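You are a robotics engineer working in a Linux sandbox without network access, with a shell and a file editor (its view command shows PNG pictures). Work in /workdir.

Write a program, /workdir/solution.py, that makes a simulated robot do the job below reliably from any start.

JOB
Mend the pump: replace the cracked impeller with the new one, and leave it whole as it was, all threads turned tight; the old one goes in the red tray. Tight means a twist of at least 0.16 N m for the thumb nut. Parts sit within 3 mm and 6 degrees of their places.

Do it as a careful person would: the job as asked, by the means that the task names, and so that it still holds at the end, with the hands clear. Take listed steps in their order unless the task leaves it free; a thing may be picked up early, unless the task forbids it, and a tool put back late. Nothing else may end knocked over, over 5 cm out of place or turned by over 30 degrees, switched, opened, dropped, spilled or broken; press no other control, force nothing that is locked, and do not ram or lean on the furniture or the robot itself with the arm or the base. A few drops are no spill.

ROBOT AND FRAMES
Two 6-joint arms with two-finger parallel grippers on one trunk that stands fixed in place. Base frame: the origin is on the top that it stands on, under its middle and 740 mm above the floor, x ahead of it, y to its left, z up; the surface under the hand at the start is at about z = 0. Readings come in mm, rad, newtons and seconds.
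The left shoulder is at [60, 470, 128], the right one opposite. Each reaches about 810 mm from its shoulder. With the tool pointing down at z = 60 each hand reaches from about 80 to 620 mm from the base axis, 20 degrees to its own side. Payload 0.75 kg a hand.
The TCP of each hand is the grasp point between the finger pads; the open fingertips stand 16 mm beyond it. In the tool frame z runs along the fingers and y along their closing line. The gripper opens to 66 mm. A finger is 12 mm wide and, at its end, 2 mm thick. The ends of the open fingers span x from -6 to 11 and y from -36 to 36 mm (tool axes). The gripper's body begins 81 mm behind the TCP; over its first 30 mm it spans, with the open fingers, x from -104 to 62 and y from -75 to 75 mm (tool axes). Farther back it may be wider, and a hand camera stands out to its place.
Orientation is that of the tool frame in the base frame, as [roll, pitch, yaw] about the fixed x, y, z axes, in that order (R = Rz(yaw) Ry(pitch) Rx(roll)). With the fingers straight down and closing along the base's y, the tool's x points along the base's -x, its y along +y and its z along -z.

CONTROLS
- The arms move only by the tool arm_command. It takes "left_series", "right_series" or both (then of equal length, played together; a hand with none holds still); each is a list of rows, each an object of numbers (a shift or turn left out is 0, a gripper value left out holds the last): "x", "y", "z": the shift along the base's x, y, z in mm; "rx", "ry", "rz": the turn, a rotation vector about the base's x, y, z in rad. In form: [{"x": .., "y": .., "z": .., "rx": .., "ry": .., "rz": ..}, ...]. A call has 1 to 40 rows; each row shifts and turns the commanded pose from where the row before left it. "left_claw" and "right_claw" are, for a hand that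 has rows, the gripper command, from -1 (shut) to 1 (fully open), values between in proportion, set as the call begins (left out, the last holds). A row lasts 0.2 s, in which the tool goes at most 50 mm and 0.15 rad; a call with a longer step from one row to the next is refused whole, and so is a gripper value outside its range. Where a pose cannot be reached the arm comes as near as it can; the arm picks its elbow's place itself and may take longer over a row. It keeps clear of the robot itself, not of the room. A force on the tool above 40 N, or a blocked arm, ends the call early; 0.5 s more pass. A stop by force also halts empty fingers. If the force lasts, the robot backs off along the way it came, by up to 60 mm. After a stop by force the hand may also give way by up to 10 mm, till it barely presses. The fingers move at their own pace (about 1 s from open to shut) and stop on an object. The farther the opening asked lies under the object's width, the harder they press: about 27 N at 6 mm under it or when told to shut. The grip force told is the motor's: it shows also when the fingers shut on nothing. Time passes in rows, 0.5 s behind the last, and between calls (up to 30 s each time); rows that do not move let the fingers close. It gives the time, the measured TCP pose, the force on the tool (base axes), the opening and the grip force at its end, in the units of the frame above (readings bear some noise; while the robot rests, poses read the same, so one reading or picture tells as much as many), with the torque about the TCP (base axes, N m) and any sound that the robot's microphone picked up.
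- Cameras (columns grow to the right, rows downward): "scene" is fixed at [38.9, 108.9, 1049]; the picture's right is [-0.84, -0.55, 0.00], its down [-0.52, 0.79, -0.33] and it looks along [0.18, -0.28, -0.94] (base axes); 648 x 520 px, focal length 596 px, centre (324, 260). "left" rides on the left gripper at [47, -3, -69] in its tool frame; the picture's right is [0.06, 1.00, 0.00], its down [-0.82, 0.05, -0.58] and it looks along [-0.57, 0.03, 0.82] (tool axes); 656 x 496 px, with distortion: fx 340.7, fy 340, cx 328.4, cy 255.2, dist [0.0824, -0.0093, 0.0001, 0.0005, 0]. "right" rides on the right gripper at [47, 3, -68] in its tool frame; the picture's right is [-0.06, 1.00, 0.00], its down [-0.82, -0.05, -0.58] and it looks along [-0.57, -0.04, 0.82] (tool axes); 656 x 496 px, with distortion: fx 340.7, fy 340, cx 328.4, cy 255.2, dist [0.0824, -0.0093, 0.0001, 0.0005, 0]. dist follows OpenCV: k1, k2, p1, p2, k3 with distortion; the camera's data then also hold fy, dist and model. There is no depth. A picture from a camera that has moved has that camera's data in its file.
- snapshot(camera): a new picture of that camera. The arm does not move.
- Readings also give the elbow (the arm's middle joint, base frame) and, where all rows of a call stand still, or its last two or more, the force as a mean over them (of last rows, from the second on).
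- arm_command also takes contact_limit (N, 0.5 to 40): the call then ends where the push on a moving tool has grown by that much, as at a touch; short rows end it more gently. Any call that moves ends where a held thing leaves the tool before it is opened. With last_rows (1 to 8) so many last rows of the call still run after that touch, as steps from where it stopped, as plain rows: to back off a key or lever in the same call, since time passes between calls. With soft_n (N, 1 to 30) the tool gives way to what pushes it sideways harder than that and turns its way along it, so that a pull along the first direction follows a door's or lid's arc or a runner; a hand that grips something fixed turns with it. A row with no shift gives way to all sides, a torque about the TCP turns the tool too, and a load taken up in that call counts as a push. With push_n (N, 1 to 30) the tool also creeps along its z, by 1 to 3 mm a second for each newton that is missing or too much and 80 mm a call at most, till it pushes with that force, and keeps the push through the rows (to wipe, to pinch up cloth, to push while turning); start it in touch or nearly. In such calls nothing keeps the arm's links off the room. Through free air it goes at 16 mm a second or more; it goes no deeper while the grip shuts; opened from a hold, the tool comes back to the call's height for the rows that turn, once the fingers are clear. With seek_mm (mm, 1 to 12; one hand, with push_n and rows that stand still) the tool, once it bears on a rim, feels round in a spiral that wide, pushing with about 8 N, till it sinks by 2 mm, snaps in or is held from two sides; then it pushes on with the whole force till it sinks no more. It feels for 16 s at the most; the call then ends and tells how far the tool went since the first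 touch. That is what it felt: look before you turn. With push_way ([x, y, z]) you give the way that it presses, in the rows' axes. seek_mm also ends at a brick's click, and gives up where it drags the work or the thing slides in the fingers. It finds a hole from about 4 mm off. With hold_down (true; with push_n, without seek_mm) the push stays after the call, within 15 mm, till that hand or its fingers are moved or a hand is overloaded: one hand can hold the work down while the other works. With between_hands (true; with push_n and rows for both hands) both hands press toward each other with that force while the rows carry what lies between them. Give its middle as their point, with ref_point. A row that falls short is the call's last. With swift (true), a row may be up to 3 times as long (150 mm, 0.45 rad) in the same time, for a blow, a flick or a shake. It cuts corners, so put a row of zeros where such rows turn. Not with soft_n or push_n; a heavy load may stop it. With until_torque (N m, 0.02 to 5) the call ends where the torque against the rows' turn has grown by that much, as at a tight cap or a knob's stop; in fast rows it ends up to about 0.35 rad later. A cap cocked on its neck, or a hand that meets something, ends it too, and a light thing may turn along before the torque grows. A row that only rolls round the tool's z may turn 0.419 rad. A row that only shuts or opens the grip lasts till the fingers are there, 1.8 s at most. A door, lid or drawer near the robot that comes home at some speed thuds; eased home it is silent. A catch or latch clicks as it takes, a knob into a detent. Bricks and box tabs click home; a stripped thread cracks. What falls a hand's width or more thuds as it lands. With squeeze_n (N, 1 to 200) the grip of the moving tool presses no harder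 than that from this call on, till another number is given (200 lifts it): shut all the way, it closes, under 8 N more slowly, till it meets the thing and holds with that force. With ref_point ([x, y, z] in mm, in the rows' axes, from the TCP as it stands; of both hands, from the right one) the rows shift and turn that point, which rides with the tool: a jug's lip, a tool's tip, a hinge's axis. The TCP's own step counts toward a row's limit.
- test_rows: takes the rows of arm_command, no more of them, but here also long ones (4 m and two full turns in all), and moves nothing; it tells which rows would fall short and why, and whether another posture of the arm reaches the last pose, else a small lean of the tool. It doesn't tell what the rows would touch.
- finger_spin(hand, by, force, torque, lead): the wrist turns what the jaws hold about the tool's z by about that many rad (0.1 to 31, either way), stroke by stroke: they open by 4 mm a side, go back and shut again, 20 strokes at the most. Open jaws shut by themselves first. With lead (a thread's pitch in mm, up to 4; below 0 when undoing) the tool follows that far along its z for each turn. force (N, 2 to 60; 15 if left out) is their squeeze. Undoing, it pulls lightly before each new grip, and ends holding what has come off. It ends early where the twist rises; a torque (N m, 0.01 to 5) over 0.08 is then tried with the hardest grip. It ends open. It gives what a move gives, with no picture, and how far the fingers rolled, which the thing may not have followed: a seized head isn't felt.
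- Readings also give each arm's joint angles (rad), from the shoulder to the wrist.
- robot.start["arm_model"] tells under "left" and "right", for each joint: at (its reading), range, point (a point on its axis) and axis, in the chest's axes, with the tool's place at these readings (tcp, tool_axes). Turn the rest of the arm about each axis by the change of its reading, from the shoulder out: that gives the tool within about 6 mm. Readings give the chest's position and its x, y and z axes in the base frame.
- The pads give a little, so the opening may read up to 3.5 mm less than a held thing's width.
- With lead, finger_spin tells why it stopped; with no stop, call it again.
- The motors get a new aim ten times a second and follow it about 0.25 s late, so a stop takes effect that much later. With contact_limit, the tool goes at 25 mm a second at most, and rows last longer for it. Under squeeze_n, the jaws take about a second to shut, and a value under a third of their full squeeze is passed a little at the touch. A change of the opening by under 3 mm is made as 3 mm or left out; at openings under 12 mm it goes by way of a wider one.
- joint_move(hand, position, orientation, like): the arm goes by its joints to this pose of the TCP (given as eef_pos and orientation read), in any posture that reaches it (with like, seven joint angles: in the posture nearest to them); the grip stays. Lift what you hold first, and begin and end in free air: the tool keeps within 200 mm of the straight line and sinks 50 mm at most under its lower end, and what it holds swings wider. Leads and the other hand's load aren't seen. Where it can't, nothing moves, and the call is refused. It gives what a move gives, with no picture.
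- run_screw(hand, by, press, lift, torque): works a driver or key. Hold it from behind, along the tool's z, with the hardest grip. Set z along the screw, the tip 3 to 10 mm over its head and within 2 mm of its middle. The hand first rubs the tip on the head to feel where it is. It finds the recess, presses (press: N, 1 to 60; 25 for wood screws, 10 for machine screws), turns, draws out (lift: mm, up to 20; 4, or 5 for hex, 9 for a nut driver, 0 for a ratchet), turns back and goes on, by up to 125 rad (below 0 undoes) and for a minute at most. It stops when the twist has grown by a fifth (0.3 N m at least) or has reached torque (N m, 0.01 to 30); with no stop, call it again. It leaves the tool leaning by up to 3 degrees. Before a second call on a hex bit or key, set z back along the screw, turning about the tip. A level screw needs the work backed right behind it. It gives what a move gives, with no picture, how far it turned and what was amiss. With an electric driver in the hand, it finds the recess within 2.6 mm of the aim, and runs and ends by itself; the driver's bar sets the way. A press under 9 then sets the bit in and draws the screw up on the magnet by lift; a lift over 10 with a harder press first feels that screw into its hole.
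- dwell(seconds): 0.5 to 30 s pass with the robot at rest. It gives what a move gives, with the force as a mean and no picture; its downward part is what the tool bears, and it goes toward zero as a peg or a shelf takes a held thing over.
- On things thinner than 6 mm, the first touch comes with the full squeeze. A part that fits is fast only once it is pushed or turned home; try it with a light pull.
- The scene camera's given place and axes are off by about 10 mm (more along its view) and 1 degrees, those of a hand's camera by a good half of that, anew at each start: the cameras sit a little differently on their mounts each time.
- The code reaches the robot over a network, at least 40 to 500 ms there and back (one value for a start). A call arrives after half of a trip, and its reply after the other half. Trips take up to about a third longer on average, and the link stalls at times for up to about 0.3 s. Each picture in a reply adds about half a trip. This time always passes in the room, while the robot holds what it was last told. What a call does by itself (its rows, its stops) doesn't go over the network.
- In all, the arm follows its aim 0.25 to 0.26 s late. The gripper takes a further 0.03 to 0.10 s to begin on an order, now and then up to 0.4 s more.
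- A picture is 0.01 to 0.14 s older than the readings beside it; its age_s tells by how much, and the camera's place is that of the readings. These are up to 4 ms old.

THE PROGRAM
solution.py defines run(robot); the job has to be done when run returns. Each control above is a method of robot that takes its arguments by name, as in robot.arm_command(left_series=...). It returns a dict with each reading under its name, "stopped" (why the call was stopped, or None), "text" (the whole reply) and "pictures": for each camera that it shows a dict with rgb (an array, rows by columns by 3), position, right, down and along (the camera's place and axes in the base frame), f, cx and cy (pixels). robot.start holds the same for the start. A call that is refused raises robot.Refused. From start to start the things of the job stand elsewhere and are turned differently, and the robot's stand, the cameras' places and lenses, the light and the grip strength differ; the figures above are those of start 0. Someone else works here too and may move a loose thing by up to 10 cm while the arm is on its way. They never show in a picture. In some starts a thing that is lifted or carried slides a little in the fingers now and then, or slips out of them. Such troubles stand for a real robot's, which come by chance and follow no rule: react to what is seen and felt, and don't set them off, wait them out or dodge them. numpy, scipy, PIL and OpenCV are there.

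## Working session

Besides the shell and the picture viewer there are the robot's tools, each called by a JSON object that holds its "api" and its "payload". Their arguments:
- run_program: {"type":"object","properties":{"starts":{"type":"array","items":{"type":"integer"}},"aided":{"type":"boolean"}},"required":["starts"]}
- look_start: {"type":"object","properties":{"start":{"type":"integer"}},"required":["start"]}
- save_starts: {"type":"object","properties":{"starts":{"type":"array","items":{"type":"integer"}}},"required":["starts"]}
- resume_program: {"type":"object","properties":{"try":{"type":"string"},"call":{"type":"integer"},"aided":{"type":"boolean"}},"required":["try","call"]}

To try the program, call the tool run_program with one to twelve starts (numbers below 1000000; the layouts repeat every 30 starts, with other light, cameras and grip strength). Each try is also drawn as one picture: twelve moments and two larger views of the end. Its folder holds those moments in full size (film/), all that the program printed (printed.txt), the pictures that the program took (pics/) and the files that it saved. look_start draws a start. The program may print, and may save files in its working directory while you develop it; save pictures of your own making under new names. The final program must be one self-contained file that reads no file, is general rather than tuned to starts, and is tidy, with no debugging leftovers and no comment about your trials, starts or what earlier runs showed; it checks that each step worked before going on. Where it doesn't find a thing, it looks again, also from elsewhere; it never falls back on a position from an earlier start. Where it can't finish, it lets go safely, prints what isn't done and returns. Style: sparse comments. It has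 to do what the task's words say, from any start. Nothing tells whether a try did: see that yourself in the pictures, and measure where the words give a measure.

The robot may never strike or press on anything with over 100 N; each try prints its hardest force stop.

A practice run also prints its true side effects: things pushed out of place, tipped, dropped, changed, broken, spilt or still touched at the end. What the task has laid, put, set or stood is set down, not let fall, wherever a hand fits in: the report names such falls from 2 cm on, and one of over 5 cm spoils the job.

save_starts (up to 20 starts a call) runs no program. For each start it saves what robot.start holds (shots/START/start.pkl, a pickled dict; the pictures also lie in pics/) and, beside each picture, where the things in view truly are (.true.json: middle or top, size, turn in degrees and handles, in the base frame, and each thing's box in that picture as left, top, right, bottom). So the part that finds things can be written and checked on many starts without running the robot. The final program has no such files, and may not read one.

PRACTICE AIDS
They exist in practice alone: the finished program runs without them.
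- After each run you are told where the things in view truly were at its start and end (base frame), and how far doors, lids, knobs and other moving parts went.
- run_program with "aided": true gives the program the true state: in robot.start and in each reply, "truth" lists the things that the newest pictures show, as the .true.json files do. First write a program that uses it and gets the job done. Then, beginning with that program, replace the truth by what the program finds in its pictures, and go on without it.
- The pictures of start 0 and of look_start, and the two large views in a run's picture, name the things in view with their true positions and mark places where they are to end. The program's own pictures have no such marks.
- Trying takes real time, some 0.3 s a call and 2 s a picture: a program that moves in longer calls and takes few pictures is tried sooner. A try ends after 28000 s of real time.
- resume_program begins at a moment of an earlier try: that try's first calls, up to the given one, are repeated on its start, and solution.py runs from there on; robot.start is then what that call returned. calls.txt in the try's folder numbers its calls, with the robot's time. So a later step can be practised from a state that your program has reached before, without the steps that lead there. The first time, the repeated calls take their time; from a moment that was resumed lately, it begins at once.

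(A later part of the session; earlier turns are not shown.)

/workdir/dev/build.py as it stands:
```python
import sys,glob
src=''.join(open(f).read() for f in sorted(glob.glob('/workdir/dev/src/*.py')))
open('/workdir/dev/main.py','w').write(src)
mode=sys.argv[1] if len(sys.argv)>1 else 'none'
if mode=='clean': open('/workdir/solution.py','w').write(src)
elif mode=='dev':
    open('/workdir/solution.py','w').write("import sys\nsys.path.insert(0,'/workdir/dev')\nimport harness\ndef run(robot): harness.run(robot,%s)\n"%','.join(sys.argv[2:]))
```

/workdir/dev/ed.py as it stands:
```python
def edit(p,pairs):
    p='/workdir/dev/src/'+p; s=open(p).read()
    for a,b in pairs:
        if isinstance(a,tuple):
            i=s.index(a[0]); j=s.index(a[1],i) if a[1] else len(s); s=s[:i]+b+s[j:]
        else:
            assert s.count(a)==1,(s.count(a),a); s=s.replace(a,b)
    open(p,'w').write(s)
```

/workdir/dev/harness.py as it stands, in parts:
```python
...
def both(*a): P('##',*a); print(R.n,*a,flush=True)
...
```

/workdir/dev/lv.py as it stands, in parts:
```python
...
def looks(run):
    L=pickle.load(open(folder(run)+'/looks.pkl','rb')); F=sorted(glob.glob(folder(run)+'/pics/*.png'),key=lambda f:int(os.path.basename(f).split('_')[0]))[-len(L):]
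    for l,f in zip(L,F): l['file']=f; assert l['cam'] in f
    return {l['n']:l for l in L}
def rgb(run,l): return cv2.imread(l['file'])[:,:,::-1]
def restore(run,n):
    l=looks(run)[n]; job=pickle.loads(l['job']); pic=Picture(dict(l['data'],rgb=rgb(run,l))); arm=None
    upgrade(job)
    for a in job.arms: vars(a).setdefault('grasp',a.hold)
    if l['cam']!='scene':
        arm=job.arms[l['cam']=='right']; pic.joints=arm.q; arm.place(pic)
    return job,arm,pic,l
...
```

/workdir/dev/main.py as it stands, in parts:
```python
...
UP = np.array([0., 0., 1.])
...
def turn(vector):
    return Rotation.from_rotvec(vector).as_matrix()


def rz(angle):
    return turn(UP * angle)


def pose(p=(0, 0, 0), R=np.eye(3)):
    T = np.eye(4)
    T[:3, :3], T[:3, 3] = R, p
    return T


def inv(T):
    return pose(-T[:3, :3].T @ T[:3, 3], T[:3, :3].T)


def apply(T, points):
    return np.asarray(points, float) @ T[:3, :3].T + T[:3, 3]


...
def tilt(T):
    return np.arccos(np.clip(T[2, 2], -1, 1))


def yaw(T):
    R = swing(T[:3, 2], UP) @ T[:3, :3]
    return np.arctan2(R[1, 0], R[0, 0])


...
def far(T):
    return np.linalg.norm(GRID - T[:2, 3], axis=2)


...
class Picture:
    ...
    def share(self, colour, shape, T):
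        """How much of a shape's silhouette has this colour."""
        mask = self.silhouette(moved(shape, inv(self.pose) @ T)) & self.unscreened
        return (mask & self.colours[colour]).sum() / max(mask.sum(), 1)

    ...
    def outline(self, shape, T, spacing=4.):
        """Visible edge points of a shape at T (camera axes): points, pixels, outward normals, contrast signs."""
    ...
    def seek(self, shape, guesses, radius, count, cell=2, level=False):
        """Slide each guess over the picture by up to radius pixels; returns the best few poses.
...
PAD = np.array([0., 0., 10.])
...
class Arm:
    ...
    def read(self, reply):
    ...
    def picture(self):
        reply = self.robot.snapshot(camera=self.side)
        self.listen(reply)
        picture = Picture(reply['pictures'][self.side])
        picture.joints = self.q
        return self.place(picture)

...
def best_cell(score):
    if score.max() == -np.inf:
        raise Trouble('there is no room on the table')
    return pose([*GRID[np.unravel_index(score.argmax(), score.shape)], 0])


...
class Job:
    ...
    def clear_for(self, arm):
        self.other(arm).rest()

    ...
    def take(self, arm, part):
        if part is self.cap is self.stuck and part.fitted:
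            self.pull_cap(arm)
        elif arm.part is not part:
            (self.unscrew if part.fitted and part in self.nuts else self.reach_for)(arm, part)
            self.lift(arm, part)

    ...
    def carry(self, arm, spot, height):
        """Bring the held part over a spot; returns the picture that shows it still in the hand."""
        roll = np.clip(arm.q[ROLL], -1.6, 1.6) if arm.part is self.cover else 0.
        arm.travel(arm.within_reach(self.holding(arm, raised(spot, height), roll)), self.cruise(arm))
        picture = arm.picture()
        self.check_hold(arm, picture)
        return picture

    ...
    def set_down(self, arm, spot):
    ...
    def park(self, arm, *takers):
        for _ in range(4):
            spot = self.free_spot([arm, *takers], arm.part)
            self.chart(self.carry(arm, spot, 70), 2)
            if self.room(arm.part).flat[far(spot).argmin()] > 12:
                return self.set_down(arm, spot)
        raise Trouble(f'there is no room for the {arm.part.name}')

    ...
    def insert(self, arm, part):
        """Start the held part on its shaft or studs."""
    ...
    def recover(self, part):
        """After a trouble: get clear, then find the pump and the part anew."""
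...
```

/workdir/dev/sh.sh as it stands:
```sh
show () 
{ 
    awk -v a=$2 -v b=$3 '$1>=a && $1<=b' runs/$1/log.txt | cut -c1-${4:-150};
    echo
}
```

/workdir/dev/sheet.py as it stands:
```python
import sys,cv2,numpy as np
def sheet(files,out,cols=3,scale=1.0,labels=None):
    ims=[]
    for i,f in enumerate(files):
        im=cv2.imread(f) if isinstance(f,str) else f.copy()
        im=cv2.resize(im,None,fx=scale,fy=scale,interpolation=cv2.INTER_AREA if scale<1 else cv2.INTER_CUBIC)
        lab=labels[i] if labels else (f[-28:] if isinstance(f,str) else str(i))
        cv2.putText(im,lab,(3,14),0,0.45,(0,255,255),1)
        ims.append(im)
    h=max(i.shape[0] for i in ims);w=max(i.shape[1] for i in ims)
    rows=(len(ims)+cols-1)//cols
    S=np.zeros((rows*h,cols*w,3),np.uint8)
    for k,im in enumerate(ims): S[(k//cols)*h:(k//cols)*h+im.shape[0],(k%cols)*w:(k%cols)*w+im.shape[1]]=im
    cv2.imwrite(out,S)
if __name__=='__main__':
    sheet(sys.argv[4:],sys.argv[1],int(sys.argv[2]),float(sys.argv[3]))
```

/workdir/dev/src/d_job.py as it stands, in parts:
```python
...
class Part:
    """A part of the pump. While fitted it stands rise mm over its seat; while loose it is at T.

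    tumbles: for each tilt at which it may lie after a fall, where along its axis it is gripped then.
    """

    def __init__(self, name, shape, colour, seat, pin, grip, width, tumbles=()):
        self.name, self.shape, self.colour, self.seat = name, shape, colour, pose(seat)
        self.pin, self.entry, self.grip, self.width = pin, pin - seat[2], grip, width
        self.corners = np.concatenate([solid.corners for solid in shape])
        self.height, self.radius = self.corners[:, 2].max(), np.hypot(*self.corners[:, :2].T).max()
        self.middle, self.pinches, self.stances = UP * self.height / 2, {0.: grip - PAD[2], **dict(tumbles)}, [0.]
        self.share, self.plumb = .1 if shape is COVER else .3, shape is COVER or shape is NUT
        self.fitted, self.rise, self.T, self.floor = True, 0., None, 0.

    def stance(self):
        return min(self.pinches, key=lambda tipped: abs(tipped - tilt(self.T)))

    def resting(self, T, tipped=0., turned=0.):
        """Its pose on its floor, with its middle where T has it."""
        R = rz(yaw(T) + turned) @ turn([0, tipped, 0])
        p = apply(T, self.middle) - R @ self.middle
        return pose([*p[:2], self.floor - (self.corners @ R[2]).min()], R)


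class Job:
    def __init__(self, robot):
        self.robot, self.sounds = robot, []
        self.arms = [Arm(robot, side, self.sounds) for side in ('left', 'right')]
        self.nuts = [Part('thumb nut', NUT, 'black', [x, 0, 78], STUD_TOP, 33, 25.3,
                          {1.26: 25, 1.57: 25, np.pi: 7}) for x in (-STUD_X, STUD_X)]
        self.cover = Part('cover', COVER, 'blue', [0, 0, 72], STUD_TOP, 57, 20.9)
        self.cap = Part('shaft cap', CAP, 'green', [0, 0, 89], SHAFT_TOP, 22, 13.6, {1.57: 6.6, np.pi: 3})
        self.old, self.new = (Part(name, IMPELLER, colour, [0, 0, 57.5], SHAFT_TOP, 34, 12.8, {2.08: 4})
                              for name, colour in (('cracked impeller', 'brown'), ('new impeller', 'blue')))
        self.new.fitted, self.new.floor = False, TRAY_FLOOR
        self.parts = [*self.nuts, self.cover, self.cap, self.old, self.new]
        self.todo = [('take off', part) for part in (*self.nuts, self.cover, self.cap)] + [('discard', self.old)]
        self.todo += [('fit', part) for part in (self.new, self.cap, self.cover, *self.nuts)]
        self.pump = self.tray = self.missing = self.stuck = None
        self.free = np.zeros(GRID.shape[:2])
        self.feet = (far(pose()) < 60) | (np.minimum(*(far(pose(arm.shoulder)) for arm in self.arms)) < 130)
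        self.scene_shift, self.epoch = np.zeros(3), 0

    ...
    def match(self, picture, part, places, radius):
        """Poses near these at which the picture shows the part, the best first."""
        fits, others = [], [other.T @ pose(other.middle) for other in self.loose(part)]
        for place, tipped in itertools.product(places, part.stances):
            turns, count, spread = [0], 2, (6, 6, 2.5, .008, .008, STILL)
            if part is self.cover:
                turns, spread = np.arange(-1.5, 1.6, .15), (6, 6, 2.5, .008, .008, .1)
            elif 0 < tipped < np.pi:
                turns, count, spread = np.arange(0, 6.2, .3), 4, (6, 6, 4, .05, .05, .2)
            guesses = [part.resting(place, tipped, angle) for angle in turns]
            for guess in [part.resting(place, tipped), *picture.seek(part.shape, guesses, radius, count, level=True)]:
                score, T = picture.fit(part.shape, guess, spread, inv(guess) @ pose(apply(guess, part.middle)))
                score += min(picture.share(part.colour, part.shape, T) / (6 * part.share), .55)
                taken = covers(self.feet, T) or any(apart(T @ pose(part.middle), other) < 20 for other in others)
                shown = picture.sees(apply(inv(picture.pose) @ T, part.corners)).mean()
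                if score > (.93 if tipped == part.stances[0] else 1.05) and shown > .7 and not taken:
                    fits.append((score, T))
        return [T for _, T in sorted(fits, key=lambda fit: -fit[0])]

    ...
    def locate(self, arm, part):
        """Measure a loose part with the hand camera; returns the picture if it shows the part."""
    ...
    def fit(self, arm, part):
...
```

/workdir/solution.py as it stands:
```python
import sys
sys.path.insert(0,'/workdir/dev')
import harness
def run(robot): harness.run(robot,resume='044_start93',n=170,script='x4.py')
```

```bash
cd /workdir; grep -E '!!|##' runs/051_start93/log.txt | cut -c1-170; grep -E "push [0-9]{2}" runs/051_start93/log.txt | cut -c1-110 | head -20; ls runs/044_*/state*.pkl | tr '\n' ' ' | cut -c1-1500; sed -n 1,80p dev/harness.py | cut -c1-220
```

```text
184  342 ## dropped n1 [105.1  92.8] thumb_n[101,170,16]/-138/0 thumb_n[101,37,13]/39/90
225  415 ## after n1 [427.  391.1  -0.3] thumb_n[101,170,16]/-138/0 thumb_n[433,394,16]/166/0
239  440 !! arm_command ['heard: thud']
241  443 ## dropped cap [162.7 142.2] shaft_c[197,106,14]/104/180
302  553 ## after cap [368.8 478.5  -0.8] shaft_c[373,481,7]/-168/0
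316  577 ## dropped n0 [262.9 111.7] thumb_n[286,88,13]/-74/90 thumb_n[433,394,16]/166/0
361  661 ## after n0 [352.1 394.8   0.3] thumb_n[356,398,16]/-96/0 thumb_n[433,394,16]/166/0
375  682 !! arm_command ['heard: thud']
377  685 ## dropped new [ 80. 200.] new_imp[77,155,14]/-77/120
419  762 ## after new [430.5 472.5  -0.1] new_imp[434,476,16]/-63/0
463  824 !! arm_command ['heard: snap']
567  985 ## Thumb nut tightened with 0.36 N m.
676 1138 ## Thumb nut tightened with 0.37 N m.
681 1145 ## end; real 1421 s, pictures 112 todo 0
278  509    dip 2.0 z 17.4 push 10.4 op 13.8
288  529    move [367.6 468.1  16.2] err [ 0.2  3.4 -2.3 -0.  -0.1 -0. ] push 12.9
440  791    dip 4.4 z 90.5 push 10.2 op 13.8
463  824    dip 5.0 z 110.1 push 10.4 op 13.8
464  825    dip 3.5 z 110.1 push 14.3 op 13.8
465  826    dip 2.0 z 110.1 push 15.6 op 13.8
525  916    dip 5.0 z 116.0 push 11.8 op 25.5
545  953    dip 5.0 z 113.2 push 10.4 op 25.5
561  979    dip 3.7 z 111.0 push 13.4 op 25.5
562  980    roll 2.38 at 2.39 twist 0.01 push 12.0 op 25.5
563  981    roll 1.98 at 1.99 twist 0.02 push 11.3 op 25.5
564  982    roll 1.58 at 1.59 twist 0.00 push 11.1 op 25.5
565  983    roll 1.18 at 1.19 twist 0.06 push 12.3 op 25.5
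566  985    roll 0.78 at 0.80 twist 0.26 push 11.7 op 25.5
567  985    roll 0.65 at 0.68 twist 0.36 push 11.4 op 25.2
659 1119    roll -2.64 at -2.63 twist 0.00 push 13.3 op 25.2
669 1132    dip 2.0 z 110.7 push 10.0 op 25.2
670 1132    dip 2.0 z 110.7 push 11.4 op 25.2
671 1133    roll 2.38 at 2.39 twist 0.04 push 11.0 op 25.2
672 1134    roll 1.98 at 1.99 twist 0.04 push 13.6 op 25.5
runs/044_start107/state111.pkl runs/044_start107/state130.pkl runs/044_start107/state148.pkl runs/044_start107/state170.pkl runs/044_start107/state18.pkl runs/044_start107/state224.pkl runs/044_start107/state253.pkl runs/044_start107/state275.pkl runs/044_start107/state356.pkl runs/044_start107/state452.pkl runs/044_start107/state64.pkl runs/044_start109/state122.pkl runs/044_start109/state143.pkl runs/044_start109/state164.pkl runs/044_start109/state18.pkl runs/044_start109/state187.pkl runs/044_start109/state214.pkl runs/044_start109/state260.pkl runs/044_start109/state284.pkl runs/044_start109/state357.pkl runs/044_start109/state458.pkl runs/044_start109/state65.pkl runs/044_start110/state114.pkl runs/044_start110/state134.pkl runs/044_start110/state159.pkl runs/044_start110/state18.pkl runs/044_start110/state181.pkl runs/044_start110/state228.pkl runs/044_start110/state267.pkl runs/044_start110/state290.pkl runs/044_start110/state383.pkl runs/044_start110/state466.pkl runs/044_start110/state70.pkl runs/044_start81/state118.pkl runs/044_start81/state136.pkl runs/044_start81/state154.pkl runs/044_start81/state179.pkl runs/044_start81/state18.pkl runs/044_start81/state209.pkl runs/044_start81/state241.pkl runs/044_start81/state266.pkl runs/044_start81/state353.pkl runs/044_start81/state478.pkl runs/044_start81/state68.pkl runs/044_start86/state114.pkl runs/044_start86/state172.pkl runs/044_start86/state18.pkl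 runs/044_start86/state195.pkl runs/044_start86/state215.pkl runs/0
import pickle,time,traceback,copy,sys,shutil
import numpy as np
import main
from main import *
np.set_printoptions(precision=1,suppress=True,linewidth=220)
def state(o): return {k:v for k,v in vars(o).items() if k!='robot'}
Arm.__getstate__=state; Job.__getstate__=state
class Rec:
    def __init__(s,robot):
        s.r=robot; s.start=robot.start; s.Refused=robot.Refused; s.n=0; s.truth=robot.start.get('truth'); s.t=robot.start['time_s']; s.job=None; s.log=[]
    def __getattr__(s,k):
        f=getattr(s.r,k)
        def g(**kw):
            try: r=f(**kw)
            except s.r.Refused as e: s.n+=1; P('REFUSED',k,e); raise
            s.n+=1; s.t=r.get('time_s',s.t)
            if k=='snapshot':
                s.truth=r.get('truth'); j=s.job; fr=j.free; j.free=None
                s.log.append(dict(n=s.n,cam=kw['camera'],job=pickle.dumps(j),truth=s.truth,fits=[],data={a:b for a,b in r['pictures'][kw['camera']].items() if a!='rgb'},stack=[x.name for x in traceback.extract_stack() if
            odd=[l[:200] for l in r['text'].split('\n') if l.strip() and not l.startswith(('left_','right_','chest','time_s','stops so far','left joints allow','right joints allow'))]
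            odd=[l for l in odd if k!='snapshot' or 'heard' in l]
            if odd: P('!!',k,odd)
            return r
        return g
R=None
def P(*a):
    with open('log.txt','a') as f: print('%3d %4.0f'%(R.n,R.t),*a,file=f)
def both(*a): P('##',*a); print(R.n,*a,flush=True)
main.print=both
def tr(*names): return ' '.join('%s%s/%d/%d'%(t['name'][:7].replace(' ','_'),[int(v) for v in t['centre']],t['yaw'],t['tilt']) for t in (R.truth or []) if 'tilt' in t and any(n in t['name'] for n in names)).replace(', ',
def key(part): return {'thumb nut':'nut','cover':'cover','shaft cap':'cap','cracked impeller':'cracked','new impeller':'new'}[part.name]
def hook(cls,name,after=None,before=None):
    f=getattr(cls,name)
    def g(self,*a,**k):
        if before: before(self,*a,**k)
        r=f(self,*a,**k)
        if after: after(self,r,*a,**k)
        return r
    setattr(cls,name,g)
LAST=[0.]
def on_best(self,r,shape,*a,**k):
    LAST[0]=r[0]
    if R.log and r[1] is not None: R.log[-1]['fits'].append((r[0],self.outline(shape,inv(self.pose)@r[1])[1].astype(np.float32)))
def on_match(self,r,picture,part,*a,**k):
    if r:
        sc=picture.fit(part.shape,r[0],[.01]*6,pose(),(3,))[0]; on_best(picture,(sc,r[0]),part.shape)
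        P('   match',part.name,r[0][:3,3],'yaw %.0f tilt %.0f sc %.2f share %.2f'%(np.degrees(yaw(r[0])),np.degrees(tilt(r[0])),sc,picture.share(part.colour,part.shape,r[0])),tr(key(part)))
    else: P('   match',part.name,'NONE',tr(key(part)))
def hold(a): return 'hold %s tilt %.1f'%(a.hold[:3,3],np.degrees(np.arctan2(a.hold[0,2],-a.hold[2,2])))
MOVES=[]
def install():
    def pre_send(s,aims,**k): s._pre=(s.q.copy(),s.aim.copy(),s.lag.copy())
    def post_send(s,r,aims,**k): MOVES.append(dict(n=R.n,side=s.side,q0=s._pre[0],aim0=s._pre[1],lag=s._pre[2],aims=np.array(aims),q=s.q.copy(),push=s.push,part=s.part and s.part.name,opts=k,stack=[x.name for x in traceb
    hook(Arm,'send',post_send,pre_send)
    hook(Picture,'best',on_best)
    hook(Job,'match',on_match)
    hook(Job,'look',lambda s,r,arm,*a,**k:P('   look',arm.side[0],'sc %.2f'%LAST[0],s.pump[:3,3],'yaw %.1f tilt %.1f'%tuple(np.degrees([yaw(s.pump),tilt(s.pump)])),'tcp',arm.at()[:3,3],tr('drain')))
    hook(Job,'measure',lambda s,r,pic,part,*a:P('   measure',part.name,'sc %.2f'%LAST[0],r if r is None else round(r,2),'believed %.2f'%part.rise,tr(key(part))))
    hook(Job,'check_hold',lambda s,r,arm,*a:P('   check_hold sc %.2f'%LAST[0],hold(arm),'op',arm.opening,tr(key(arm.part))))
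    hook(Arm,'calibrate',lambda s,r,*a:P('   calibrate',s.side,'%.2f'%r,s.camera[:3,3],np.degrees(Rotation.from_matrix(s.camera[:3,:3]).as_euler('xyz')),'offset',np.degrees(s.offset)))
    N=[0]
    def pre_settle(s,T,point=PAD,**k): N[0]=R.n,s.error(T,point)
    hook(Arm,'settle',lambda s,r,T,point=PAD,**k:R.n>N[0][0] and P('   settle %d'%(R.n-N[0][0]),N[0][1]*[1,1,1,57,57,57],'->',s.error(T,point)*[1,1,1,57,57,57]),pre_settle)
    for name in('dip',):
        hook(Arm,name,lambda s,r,dz,name=name,**k:P('   %s %.1f z %.1f push %.1f op %.1f'%(name,dz,s.at()[2,3],s.push,s.opening)))
    for name in('move','travel'):
        hook(Arm,name,lambda s,r,T,*a,name=name,**k:P('   %s'%name,T[:3,3],'err',s.error(T)*[1,1,1,57,57,57],'push %.1f'%s.push))
    hook(Arm,'roll_to',lambda s,r,a,**k:P('   roll %.2f at %.2f twist %.2f push %.1f op %.1f'%(a,s.q[ROLL],s.twist,s.push,s.opening)))
    for name in('find_pump','approach','grip','lift','release','set_down','find_tray','insert','search','unscrew','screw','bear_down','scene','carry','back_off','push_home','tighten','recover','check_seat','hold_down','p
        if hasattr(Job,name): hook(Job,name,before=lambda s,*a,name=name,**k:P(' ',name))
    hook(Job,'held_rise',lambda s,r,arm:sys._getframe(2).f_code.co_name=='push_home' and P('   held_rise %.1f'%r))
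    hook(Picture,'tray',lambda s,r,*a:P('   tray',r if r is None else r[:2,3],tr('red tray')))
    hook(Job,'roomy_roll',lambda s,r,*a:P('   roomy',r))
    hook(Job,'free_spot',lambda s,r,*a:P('  spot',r[:2,3]))
    def checkpoint(s,action,part):
        P('== %s %s'%(action,part.name)); pickle.dump(s,open('state%d.pkl'%R.n,'wb')); pickle.dump(R.log,open('looks.pkl','wb'))
        if R.left is not None:
            R.left-=1
            if R.left<0: raise KeyboardInterrupt
    hook(Job,'perform',before=checkpoint)
```

```bash
cd /workdir; for d in runs/044_*; do echo $d $(grep -m1 -oE "drain_p\[[-0-9,]+\]/[-0-9]+" $d/log.txt | head -1) $(grep "== fit new" $d/log.txt | awk '{print $1}') $(grep "  spot" $d/log.txt | sed 's/.*spot//' | tr -d '\n'); done
```

```text
runs/044_start107 drain_p[265,58,49]/-60 170 [128. 100.] [152. -28.] [268. 440.] [ 96. 172.]
runs/044_start109 drain_p[178,49,49]/-118 187 [124. 188.] [104. 268.] [260. 444.] [328. 44.]
runs/044_start110 drain_p[179,-48,49]/-54 181 [296. 48.] [ 280. -140.] [ 288. -272.] [316. -56.]
runs/044_start81 drain_p[253,43,49]/-89 179 [116. 116.] [160. -88.] [300. 444.] [ 92. 192.]
runs/044_start86 drain_p[166,-40,49]/-103 237 [296. 52.] [296. 52.] [296. 52.] [ 248. -164.] [ 264. -308.] [ 300. -100.]
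runs/044_start87 drain_p[171,101,49]/-117 172 [300. 24.] [ 84. 220.] [268. 452.] [308. 96.]
runs/044_start88 drain_p[305,57,49]/-86 174 [168. 12.] [164. 112.] [272. 476.] [100. 160.]
runs/044_start89 drain_p[180,-11,49]/91 179 [ 296. -128.] [244. 132.] [ 268. -256.] [ 144. -156.]
runs/044_start90 drain_p[171,-21,49]/-135 170 [132. 132.] [ 92. -152.] [344. -80.] [ 88. -268.]
runs/044_start91 drain_p[138,18,49]/-83 169 [280. 28.] [252. -76.] [228. 104.] [128. 144.]
runs/044_start93 drain_p[207,58,49]/-49 170 [ 92. 160.] [344. 84.] [260. 456.] [ 72. 220.]
runs/044_start98 drain_p[249,13,49]/-89 171 [216. 152.] [ 300. -320.] [100. 132.] [364. 80.]
```

```bash
cd /workdir/dev; cat > x5.py <<'EOF'
left,right=job.arms
nut=max(job.nuts,key=lambda n:(job.pump@n.seat)[1,3])
job.clear_for(left); job.take(left,nut); job.park(left,right); both('handed at',nut.T[:3,3])
job.clear_for(right); job.take(right,nut)
room=job.room(nut); sc=np.minimum(room,40)-.1*far(pose([300,-130,0])); spot=best_cell(sc)
job.carry(right,spot,70); job.set_down(right,spot); both('moved to',nut.T[:3,3])
exec(open('/workdir/dev/x4.py').read())
EOF
cat > plan.json <<'EOF'
{"seed":7,"drops":[["cover",0.15,110,0]],"finish":1}
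EOF
python build.py dev resume=\'044_start109\' n=187 script=\'x5.py\'
```

```text
(no output)
```

{"api": "resume_program", "payload": {"try": "044_start109", "call": 187, "aided": true}}

```text
start 109: the program ran to its end; ended at 371 s after 22 calls; force stops 0; side effects: none; picture: runs/052_start109/film.png
truly, at the start (base frame, mm): drain pump middle [178.0, 49.0, 49.0], turned -118.0 degrees; new impeller middle [260.0, 273.0, 20.0], turned -180.0 degrees; pump cover middle [174.0, 51.0, 100.0], turned -118.0 degrees; thumb nut middle [199.0, 97.0, 93.0], turned -118.0 degrees; thumb nut middle [149.0, 5.0, 93.0], turned -118.0 degrees; red tray top [252.0, -230.0, 4.0], turned -67.0 degrees; small red t-shirt middle [446.0, 204.0, 11.0], its own corners (two of the hem, then the upper outer ends) [[555.0, 231.0, 12.0], [555.0, 157.0, 8.0], [476.0, 138.0, 9.0], [474.0, 269.0, 11.0]], the middle of its top edge [558.0, 209.0, 8.0], 27% lying open; red tray middle [252.0, -230.0, 7.0], turned -67.0 degrees; spares tray middle [260.0, 273.0, 7.0], turned -90.0 degrees; pump leaflet middle [599.0, -164.0, 133.0], turned -90.0 degrees
truly, at the end (base frame, mm): drain pump middle [177.0, 51.0, 49.0], turned -121.0 degrees; new impeller middle [260.0, 273.0, 20.0], turned -180.0 degrees; pump cover middle [252.0, 443.0, 28.0], turned -53.0 degrees; shaft cap middle [321.0, 45.0, 7.0], turned -105.0 degrees; thumb nut middle [245.0, -41.0, 16.0], turned 170.0 degrees; thumb nut middle [97.0, 269.0, 16.0], turned 160.0 degrees; cracked impeller middle [253.0, -232.0, 20.0], turned -152.0 degrees; red tray top [252.0, -230.0, 4.0], turned -67.0 degrees; red tray middle [252.0, -230.0, 7.0], turned -67.0 degrees; small red t-shirt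 middle [446.0, 204.0, 11.0], its own corners (two of the hem, then the upper outer ends) [[555.0, 231.0, 12.0], [555.0, 157.0, 8.0], [476.0, 138.0, 9.0], [474.0, 269.0, 11.0]], the middle of its top edge [558.0, 209.0, 8.0], 27% lying open; spares tray middle [260.0, 273.0, 7.0], turned -90.0 degrees; pump leaflet middle [599.0, -164.0, 133.0], turned -90.0 degrees
206 handed at [315.4 -16.   -0.8]
209 ", line 4, in <module>
  File "/workdir/dev/main.py", line 1272, in take
    (self.unscrew if part.fitted and part in self.nuts else self.reach_for)(arm, part)
    ~~~~~~~~~~~~~~~~~~~~~~~~~~~~~~~~~~~~~~~~~~~~~~~~~~~~~~~~~~~~~~~~~~~~~~~^^^^^^^^^^^
  File "/workdir/dev/main.py", line 1238, in reach_for
    self.approach(arm, part, roll, lean)
    ~~~~~~~~~~~~~^^^^^^^^^^^^^^^^^^^^^^^
  File "/workdir/dev/harness.py", line 36, in g
    r=f(self,*a,**k)
  File "/workdir/dev/main.py", line 1161, in approach
    picture = self.sight(arm, part)
  File "/workdir/dev/main.py", line 1123, in sight
    raise Trouble(f'the {part.name} is not where it was')
main.Trouble: the thumb nut is not where it was

209 end; real 50 s, pictures 6 todo 5
```

```bash
cd /workdir; . dev/sh.sh; show 052_start109 187 215 170 | head -50
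```

```text
188  334   approach
189  339    travel [125.6 188.2 102.7] err [ 1.2  0.1 -0.7  0.4 -0.  -0. ] push 1.6
190  339    match thumb nut [124.5 192.8  -0.4] yaw 74 tilt 0 sc 0.87 share 1.00 thumb_n[118,195,16]/155/0 thumb_n[97,269,16]/160/0
190  339    roomy 0
191  341    move [124.5 192.9  56.6] err [ 0.3  0.4 -0.7  0.4 -0.   0.1] push 1.2
192  343    move [124.5 192.9  32.6] err [ 0.7  0.1 -0.6  0.2 -0.  -0.4] push 2.2
193  343    match thumb nut [124.1 193.3   0.8] yaw 74 tilt 0 sc 0.85 share 1.00 thumb_n[118,195,16]/155/0 thumb_n[97,269,16]/160/0
194  344   grip
195  346   lift
196  348    move [123.1 193.2  58.1] err [ 0.9  1.7 -2.8  0.1  0.1 -0. ] push -2.6
197  348    check_hold sc 0.85 hold [-0.6 -0.1 32.5] tilt 0.2 op 25.2 thumb_n[116,193,43]/155/0 thumb_n[97,269,16]/160/0
197  348   spot [316. -16.]
197  348   carry
198  354    travel [315.8 -15.6 102.5] err [ 2.5  0.3  9.2 -1.  -0.6  0.2] push -0.7
199  354    check_hold sc 0.85 hold [-0.5 -0.  32.4] tilt 0.3 op 25.2 thumb_n[308,-16,77]/169/0 thumb_n[97,269,16]/160/0
199  354   set_down
200  356    move [315.9 -15.7  40.4] err [ 1.   1.1 -3.2  0.5  0.2  0.2] push 0.7
201  358    move [315.9 -15.7  31.4] err [ 0.4  0.7 -1.9  0.3  0.2 -0.1] push 0.9
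202  359    dip 2.7 z 31.8 push 6.8 op 25.2
202  359   release
205  364    move [315.3 -16.1  66.7] err [ 1.  -0.8  5.2 -0.3 -0.3 -0. ] push -1.8
206  364    match thumb nut [315.4 -16.   -0.8] yaw 89 tilt 0 sc 0.76 share 1.00 thumb_n[310,-16,16]/170/0 thumb_n[97,269,16]/160/0
206  364 ## handed at [315.4 -16.   -0.8]
207  366   approach
208  371    travel [315.4 -15.9 100.7] err [ 0.6  1.8  5.7  0.2 -0.2  0.1] push 0.9
209  371    match thumb nut NONE thumb_n[245,-41,16]/170/0 thumb_n[97,269,16]/160/0
209  371    match thumb nut NONE thumb_n[245,-41,16]/170/0 thumb_n[97,269,16]/160/0
209  371 ## ", line 4, in <module>
209  371 ## end; real 50 s, pictures 6 todo 5
```

```bash
cd /workdir/dev; python lv.py 52.109 2 .8 206 209
```

```text
(no output)
```

View /workdir/dev/a.png

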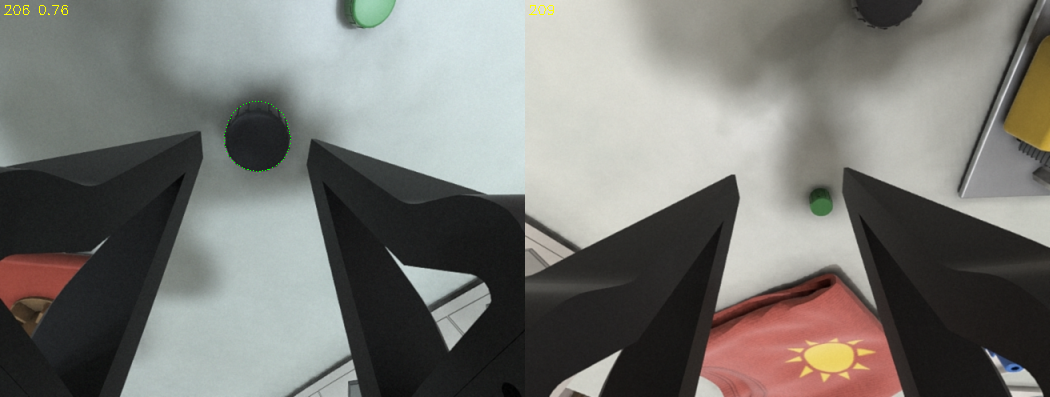

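```bash
cd /workdir/dev; cat > x5.py <<'EOF'
left,right=job.arms
nut=max(job.nuts,key=lambda n:(job.pump@n.seat)[1,3])
job.clear_for(left); job.take(left,nut); job.park(left,right); both('handed at',nut.T[:3,3])
for again in range(3):
    try:
        if again: job.recover(nut)
        job.clear_for(right); job.take(right,nut); break
    except Trouble as e: both('trouble',e)
room=job.room(nut); sc=np.minimum(room,40)-.1*far(pose([300,-130,0])); spot=best_cell(sc)
job.carry(right,spot,70); job.set_down(right,spot); both('moved to',nut.T[:3,3])
exec(open('/workdir/dev/x4.py').read())
EOF
```

```text
(no output)
```

{"api": "resume_program", "payload": {"try": "044_start109", "call": 187, "aided": true}}

```text
start 109: the program ran to its end; ended at 711 s after 231 calls; force stops 0; side effects: none; picture: runs/053_start109/film.png
truly, at the start (base frame, mm): drain pump middle [178.0, 49.0, 49.0], turned -118.0 degrees; new impeller middle [260.0, 273.0, 20.0], turned -180.0 degrees; pump cover middle [174.0, 51.0, 100.0], turned -118.0 degrees; thumb nut middle [199.0, 97.0, 93.0], turned -118.0 degrees; thumb nut middle [149.0, 5.0, 93.0], turned -118.0 degrees; red tray top [252.0, -230.0, 4.0], turned -67.0 degrees; small red t-shirt middle [446.0, 204.0, 11.0], its own corners (two of the hem, then the upper outer ends) [[555.0, 231.0, 12.0], [555.0, 157.0, 8.0], [476.0, 138.0, 9.0], [474.0, 269.0, 11.0]], the middle of its top edge [558.0, 209.0, 8.0], 27% lying open; red tray middle [252.0, -230.0, 7.0], turned -67.0 degrees; spares tray middle [260.0, 273.0, 7.0], turned -90.0 degrees; pump leaflet middle [599.0, -164.0, 133.0], turned -90.0 degrees
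truly, at the end (base frame, mm): drain pump middle [177.0, 51.0, 49.0], turned -121.0 degrees; new impeller middle [260.0, 273.0, 20.0], turned -180.0 degrees; pump cover middle [244.0, 433.0, 22.0], turned -70.0 degrees; shaft cap middle [321.0, 45.0, 7.0], turned -105.0 degrees; thumb nut middle [359.0, -127.0, 16.0], turned 152.0 degrees; thumb nut middle [97.0, 269.0, 16.0], turned 160.0 degrees; cracked impeller middle [253.0, -232.0, 20.0], turned -152.0 degrees; red tray top [252.0, -230.0, 4.0], turned -67.0 degrees; spares tray middle [260.0, 273.0, 7.0], turned -90.0 degrees; red tray middle [252.0, -230.0, 7.0], turned -67.0 degrees; small red t-shirt middle [446.0, 204.0, 11.0], its own corners (two of the hem, then the upper outer ends) [[555.0, 231.0, 12.0], [555.0, 157.0, 8.0], [476.0, 138.0, 9.0], [474.0, 269.0, 11.0]], the middle of its top edge [558.0, 209.0, 8.0], 27% lying open
205 handed at [315.  -15.9  -0.1]
208 trouble the thumb nut is not where it was
239 moved to [ 365.6 -131.8    0.4]
253 dropped cover [260. 440.] pump_co[244,433,22]/-70/103
292 trouble the cover is not to be seen
333 trouble the cover is not to be seen
374 trouble the cover is not to be seen
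415 trouble the cover is not to be seen
418 end; real 582 s, pictures 91 todo 5
```

```bash
cd /workdir; . dev/sh.sh; show 053_start109 209 262 150 | grep -vE "move|travel"; cd dev; python lv.py 53.109 2 .8 253 261; python - <<'EOF'
import sys; sys.path.insert(0,'/workdir/dev')
from lv import *
print([t for t in looks('53.109')[261]['truth'] if 'cover' in t['name']])
EOF
```

```text
210  372   find_pump
212  376    calibrate right 0.96 [ 53.6   3.6 -68.3] [-35.2  -0.4  94.2] offset [ 0.   0.8 -1.2 -0.6  2.2  4.2]
212  376    look r sc 0.85 [177.   50.2  -1.2] yaw -120.1 tilt 0.4 tcp [167.1   0.2 250.5] drain_p[177,51,49]/-121/0
212  376   check_seat
215  383    look l sc 0.89 [178.   52.5  -0.3] yaw -121.7 tilt 0.0 tcp [202.3  95.8 168.8] drain_p[177,51,49]/-121/0
215  383    measure thumb nut sc 0.17 None believed 11.88 thumb_n[245,-40,16]/170/0 thumb_n[97,269,16]/160/0
215  383   search
218  390    match thumb nut NONE thumb_n[245,-40,16]/170/0 thumb_n[97,269,16]/160/0
218  390    match thumb nut [250.1 -46.2  -0.4] yaw 89 tilt 0 sc 0.84 share 1.00 thumb_n[245,-40,16]/170/0 thumb_n[97,269,16]/160/0
218  390   stand_up
221  399    match thumb nut [250.4 -41.6  -0.8] yaw 89 tilt 0 sc 0.90 share 1.00 thumb_n[245,-40,16]/170/0 thumb_n[97,269,16]/160/0
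222  402   approach
224  406    match thumb nut [249.8 -44.1  -0. ] yaw 89 tilt 0 sc 0.92 share 0.98 thumb_n[245,-40,16]/170/0 thumb_n[97,269,16]/160/0
224  406    roomy 0
227  411    match thumb nut [250.  -43.7  -0. ] yaw 89 tilt 0 sc 0.88 share 0.99 thumb_n[245,-40,16]/170/0 thumb_n[97,269,16]/160/0
228  412   grip
229  414   lift
231  415    check_hold sc 0.88 hold [ 0.5 -0.  31.9] tilt -0.2 op 25.2 thumb_n[245,-38,38]/170/0 thumb_n[97,269,16]/160/0
231  415   carry
233  420    check_hold sc 0.88 hold [ 0.5 -0.1 31.9] tilt -0.2 op 25.2 thumb_n[357,-127,85]/152/0 thumb_n[97,269,16]/160/0
233  420   set_down
235  424   release
239  428    match thumb nut [ 365.6 -131.8    0.4] yaw 71 tilt 0 sc 0.94 share 0.99 thumb_n[359,-127,16]/152/0 thumb_n[97,269,16]/160/0
239  428 == drop cover
240  430   approach
242  434    match cover [260.6 444.    2.5] yaw -54 tilt 0 sc 0.99 share 0.22 pump_co[252,443,28]/-53/0
245  438    match cover [261.2 443.8   2.2] yaw -54 tilt 0 sc 0.93 share 0.22 pump_co[252,443,28]/-53/0
246  439   grip
247  440   lift
249  442    check_hold sc 0.93 hold [-0.   0.1 57.3] tilt -0.0 op 20.7 pump_co[252,444,54]/-53/1
249  442   spot [260. 440.]
251  447 !! arm_command ['heard: thud']
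253  449 ## dropped cover [260. 440.] pump_co[244,433,22]/-70/103
253  449   recover
253  449   back_off
255  451   find_pump
257  455    calibrate left 0.91 [ 43.3  -1.2 -75.2] [-35.2   0.4  85.9] offset [ 0.   0.7 -1.3 -0.  -0.6 -0.9]
257  455    look l sc 0.88 [178.5  51.8  -0.7] yaw -121.8 tilt 0.6 tcp [164.9  98.  243.7] drain_p[177,51,49]/-121/0
257  455   check_seat
259  458    look l sc 0.87 [178.5  52.4  -1.2] yaw -121.7 tilt 0.0 tcp [176.9  52.8 182.7] drain_p[177,51,49]/-121/0
259  458    measure cover sc 0.26 None believed 0.00 pump_co[244,433,22]/-70/103
259  458   search
261  463    match cover NONE pump_co[244,433,22]/-70/103
261  463    match cover NONE pump_co[244,433,22]/-70/103
261  463   scene

[{'name': 'pump cover', 'centre': [244.0, 433.0, 22.0], 'size': [123.0, 57.0, 56.0], 'yaw': -70.0, 'tilt': 103, 'foot_top_z': [-27.0, 71.0]}]
```

View /workdir/dev/a.png

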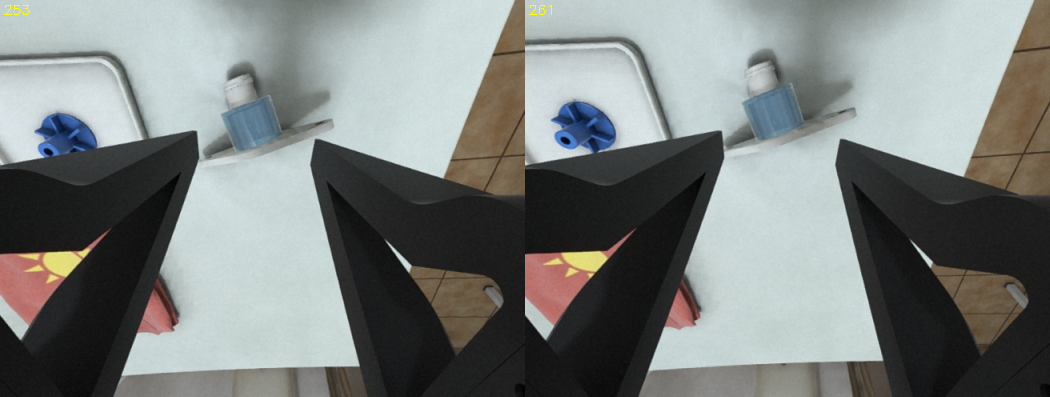

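```bash
cd /workdir/dev; cat > /tmp/e.py <<'EOF'
from ed import edit
edit('d_job.py',[
('''    tumbles: for each tilt at which it may lie after a fall, where along its axis it is gripped then.
''','''    tumbles: for each tilt at which it may lie after a fall, where along its axis it is gripped then.
    flanks: the turns about that axis at which it lies.
'''),
('''width, tumbles=()):''','''width, tumbles, flanks=(0.,)):'''),
('''        self.middle, self.pinches, self.stances = UP * self.height / 2, {0.: grip - PAD[2], **dict(tumbles)}, [0.]
''','''        self.middle = UP * self.height / 2
        self.pinches, self.flanks, self.stances = {0.: grip - PAD[2], **tumbles}, flanks, [0.]
'''),
('''    def resting(self, T, tipped=0., turned=0.):''','''    def resting(self, T, tipped, flank, turned=0.):'''),
('''        R = rz(yaw(T) + turned) @ turn([0, tipped, 0])
''','''        R = rz(yaw(T) + turned - flank) @ turn([0, tipped, 0]) @ rz(flank)
'''),
('''STUD_TOP, 57, 20.9)''','''STUD_TOP, 57, 20.9, {1.8: 48}, (1.2, 1.94))'''),
('''        for place, tipped in itertools.product(places, part.stances):
''','''        ways = [(tipped, flank) for tipped in part.stances for flank in (part.flanks if tipped else [0.])]
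        for place, (tipped, flank) in itertools.product(places, ways):
'''),
('''            if part is self.cover:
                turns, spread = np.arange(-1.5, 1.6, .15), (6, 6, 2.5, .008, .008, .1)
            elif 0 < tipped < np.pi:
                turns, count, spread = np.arange(0, 6.2, .3), 4, (6, 6, 4, .05, .05, .2)
            guesses = [part.resting(place, tipped, angle) for angle in turns]
            for guess in [part.resting(place, tipped), *picture.seek(part.shape, guesses, radius, count, level=True)]:
''','''            if 0 < tipped < np.pi:
                turns, count, spread = np.arange(0, 6.2, .2), 4, (6, 6, 4, .05, .05, .2)
            elif part is self.cover:
                turns, spread = np.arange(-1.5, 1.6, .15), (6, 6, 2.5, .008, .008, .1)
            guesses = [part.resting(place, tipped, flank, angle) for angle in turns]
            guesses = picture.seek(part.shape, guesses, radius, count, level=True)
            for guess in [part.resting(place, tipped, flank), *guesses]:
'''),
])
EOF
PYTHONPATH=. python /tmp/e.py; python build.py none; cat > an36.py <<'EOF'
import time
from lv import *
job,arm,pic,l=restore('53.109',261)
job.free=pickle.load(open('/workdir/runs/044_start109/state187.pkl','rb')).free
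arm.picture=lambda:pic; c=job.cover; c.stances=list(c.pinches); t=time.time()
print(job.locate(arm,c) is not None,time.time()-t,apply(c.T,c.middle),np.degrees([tilt(c.T),yaw(c.T)]),pic.fit(c.shape,c.T,[.01]*6,pose(),(3,))[0],pic.share('blue',c.shape,c.T))
im=pic.rgb[:,:,::-1].copy()
for p in pic.outline(c.shape,inv(pic.pose)@c.T)[1].round().astype(int): im[p[1],p[0]]=(0,0,255)
cv2.imwrite('a.png',cv2.resize(im[50:250,200:460],None,fx=3,fy=3))
EOF
python an36.py
```

```text
True 0.5535485744476318 [251.8 433.9  27.1] [103.9 -93.6] 0.74375 0.43757188498402555
```

View /workdir/dev/a.png

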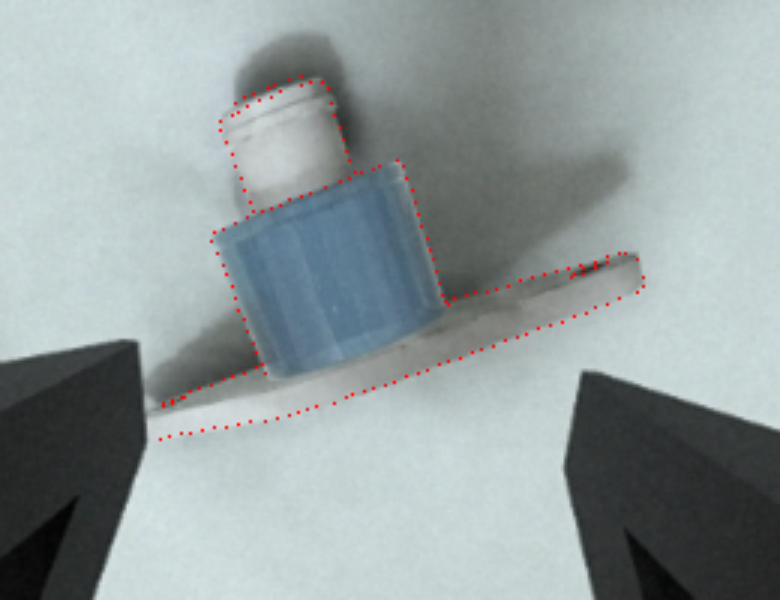

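```bash
cd /workdir/dev; python build.py dev resume=\'044_start109\' n=187 script=\'x5.py\'
```

```text
(no output)
```

{"api": "resume_program", "payload": {"try": "044_start109", "call": 187, "aided": true}}

```text
start 109: the program ran to its end; ended at 934 s after 391 calls; force stops 0; side effects: none; picture: runs/054_start109/film.png
truly, at the start (base frame, mm): drain pump middle [178.0, 49.0, 49.0], turned -118.0 degrees; new impeller middle [260.0, 273.0, 20.0], turned -180.0 degrees; pump cover middle [174.0, 51.0, 100.0], turned -118.0 degrees; thumb nut middle [199.0, 97.0, 93.0], turned -118.0 degrees; thumb nut middle [149.0, 5.0, 93.0], turned -118.0 degrees; red tray top [252.0, -230.0, 4.0], turned -67.0 degrees; small red t-shirt middle [446.0, 204.0, 11.0], its own corners (two of the hem, then the upper outer ends) [[555.0, 231.0, 12.0], [555.0, 157.0, 8.0], [476.0, 138.0, 9.0], [474.0, 269.0, 11.0]], the middle of its top edge [558.0, 209.0, 8.0], 27% lying open; red tray middle [252.0, -230.0, 7.0], turned -67.0 degrees; spares tray middle [260.0, 273.0, 7.0], turned -90.0 degrees; pump leaflet middle [599.0, -164.0, 133.0], turned -90.0 degrees
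truly, at the end (base frame, mm): drain pump middle [170.0, 50.0, 49.0], turned -115.0 degrees; pump cover middle [165.0, 53.0, 100.0], turned -116.0 degrees; thumb nut middle [187.0, 100.0, 93.0], turned 133.0 degrees; thumb nut middle [143.0, 5.0, 93.0], turned 138.0 degrees; cracked impeller middle [253.0, -232.0, 20.0], turned -152.0 degrees; red tray top [252.0, -230.0, 4.0], turned -67.0 degrees; spares tray middle [260.0, 273.0, 7.0], turned -90.0 degrees; red tray middle [252.0, -230.0, 7.0], turned -67.0 degrees; small red t-shirt middle [446.0, 204.0, 11.0], its own corners (two of the hem, then the upper outer ends) [[555.0, 231.0, 12.0], [555.0, 157.0, 8.0], [476.0, 138.0, 9.0], [474.0, 269.0, 11.0]], the middle of its top edge [558.0, 209.0, 8.0], 27% lying open
206 handed at [314.8 -15.   -0.4]
209 trouble the thumb nut is not where it was
245 moved to [ 364.  -132.3    0.5]
259 dropped cover [260. 440.] pump_co[249,432,22]/-78/103
300 after cover [385.2 404.8   1.9] pump_co[376,405,28]/-21/0
483 Thumb nut tightened with 0.33 N m.
573 Thumb nut tightened with 0.41 N m.
578 end; real 1155 s, pictures 85 todo 0
```

```bash
cd /workdir; . dev/sh.sh; show 054_start109 267 300 140 | grep -vE "settle"; show 054_start109 483 520 140 | grep -E "==|spot|match|insert|set_down|Troub"
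```

```text
267  468    match cover [284.  436.9  34.7] yaw -101 tilt 104 sc 0.75 share 0.43 pump_co[249,432,22]/-78/103
267  468   stand_up
268  471    travel [267.1 439.4  85. ] err [ 0.4  0.5  2.4  0.2 -0.5 -0.1] push 1.4
269  471    match cover [285.5 436.5  31.8] yaw -98 tilt 104 sc 0.69 share 0.49 pump_co[249,432,22]/-78/103
269  471   shift
270  475    travel [232.5 430.9  92.4] err [-1.2  2.1  0.9  0.1 -0.2  0. ] push 2.3
271  475    match cover [285.8 436.   32.7] yaw -98 tilt 104 sc 0.80 share 0.34 pump_co[249,432,22]/-78/103
272  478    move [236.3 429.9  58.1] err [ 0.4  0.1 -0.6  0.  -0.3 -0. ] push 1.4
273  478    match cover [286.4 435.9  31.3] yaw -97 tilt 103 sc 0.78 share 0.34 pump_co[249,432,22]/-78/103
274  481    move [239.2 429.4  32.6] err [ 0.7 -1.4 -0.9 -0.1  0.2 -0. ] push 1.8
278  490    travel [383.5 403.1  70.2] err [ 1.9 -1.2  2.5  0.2 -0.4  0.2] push 0.6
279  492    move [383.5 403.1  38.2] err [ 0.3  0.   1.5 -0.   0.  -0.2] push 1.3
280  493    move [383.5 403.1  29.2] err [-0.6  0.  -1.5  0.   0.2 -0.3] push 8.1
283  499    move [381.7 398.5  80.5] err [-2.1 -0.   0.3  0.2 -0.3 -0.3] push -1.8
284  502    travel [377.9 451.1  85. ] err [-0.7  0.4  0.5  0.2  0.2  0.1] push -0.7
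285  502    match cover [394.6 451.   30.8] yaw -31 tilt 103 sc 0.82 share 0.29 pump_co[379,424,22]/-8/103
285  502   shift
286  508    travel [374.3 357.1  72.5] err [-1.6  1.8  0.3  0.2 -0.2  0.1] push 2.1
287  508    match cover [393.5 449.5  30.2] yaw -27 tilt 104 sc 0.84 share 0.27 pump_co[379,424,22]/-8/103
288  511    move [379.1 379.7  46.2] err [-0.9  0.9 -0.4  0.2 -0.2  0.2] push 0.9
289  511    match cover [393.6 449.9  29.8] yaw -27 tilt 103 sc 0.85 share 0.27 pump_co[379,424,22]/-8/103
290  514    move [382.9 397.3  28.3] err [ 0.9  0.1  0.1  0.2 -0.1  0.2] push 1.8
293  521    travel [385.2 409.7 104.1] err [ 1.1 -0.4  0.1 -0.6 -0.   0.1] push 0.2
294  523    move [385.2 409.7  72.1] err [ 1.3 -0.2  0.9 -0.4 -0.2  0.1] push -0.1
295  524    move [385.2 409.7  63.1] err [ 0.2  0.1 -1.9 -0.  -0.  -0.1] push 10.5
298  529    move [391.2 438.2 105.5] err [ 1.8 -0.7  2.6 -0.  -0.4  0.2] push -1.7
299  533    travel [370.4 423.1  85. ] err [ 0.9 -0.4 -0.1  0.1  0.  -0.1] push -0.5
300  533    match cover [385.2 404.8   1.9] yaw -22 tilt 0 sc 0.94 share 0.20 pump_co[376,405,28]/-21/0
300  533 ## after cover [385.2 404.8   1.9] pump_co[376,405,28]/-21/0
300  533 == fit new impeller
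300  533   approach

487  795 == fit thumb nut
489  800    match thumb nut [104.1 266.6   1.1] yaw 81 tilt 0 sc 0.93 share 0.99 thumb_n[199,99,93]/127/0 thumb_n[97,269,16]/160/0
492  804    match thumb nut [103.8 266.5   1.9] yaw 81 tilt 0 sc 0.83 share 1.00 thumb_n[199,99,93]/127/0 thumb_n[97,269,16]/160/0
496  809   insert
```

```bash
cd /workdir; . dev/sh.sh; show 054_start109 370 440 140 | grep -E "==|spot|match|insert|set_down|Troub|!!"; python - <<'EOF'
import subprocess
src=open('/workdir/dev/main.py').read().split('\n')
print(len(src)); print([(i+1,len(l)) for i,l in enumerate(src) if len(l)>120])
EOF
python -m pyflakes dev/main.py 2>&1 | head
```

```text
380  633 == fit thumb nut
383  640    match thumb nut [ 364.3 -132.6   -0. ] yaw 70 tilt 0 sc 0.91 share 1.00 thumb_n[357,-127,16]/152/0 thumb_n[97,269,16]/160/0
386  644    match thumb nut [ 364.2 -132.1    0.1] yaw 70 tilt 0 sc 0.82 share 1.00 thumb_n[357,-127,16]/152/0 thumb_n[97,269,16]/160/0
392  650   spot [336.  -4.]
394  655   set_down
400  663    match thumb nut [335.9  -4.5  -0.3] yaw 81 tilt 0 sc 0.85 share 0.99 thumb_n[331,2,16]/162/0 thumb_n[97,269,16]/160/0
403  671    match thumb nut [336.8  -0.1  -1.5] yaw 81 tilt 0 sc 0.82 share 0.99 thumb_n[331,2,16]/162/0 thumb_n[97,269,16]/160/0
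406  675    match thumb nut [336.    0.2  -0.2] yaw 81 tilt 0 sc 0.67 share 1.00 thumb_n[331,2,16]/162/0 thumb_n[97,269,16]/160/0
414  683   insert
1665
[(937, 122), (1140, 130)]
python3.13: No module named pyflakes
```

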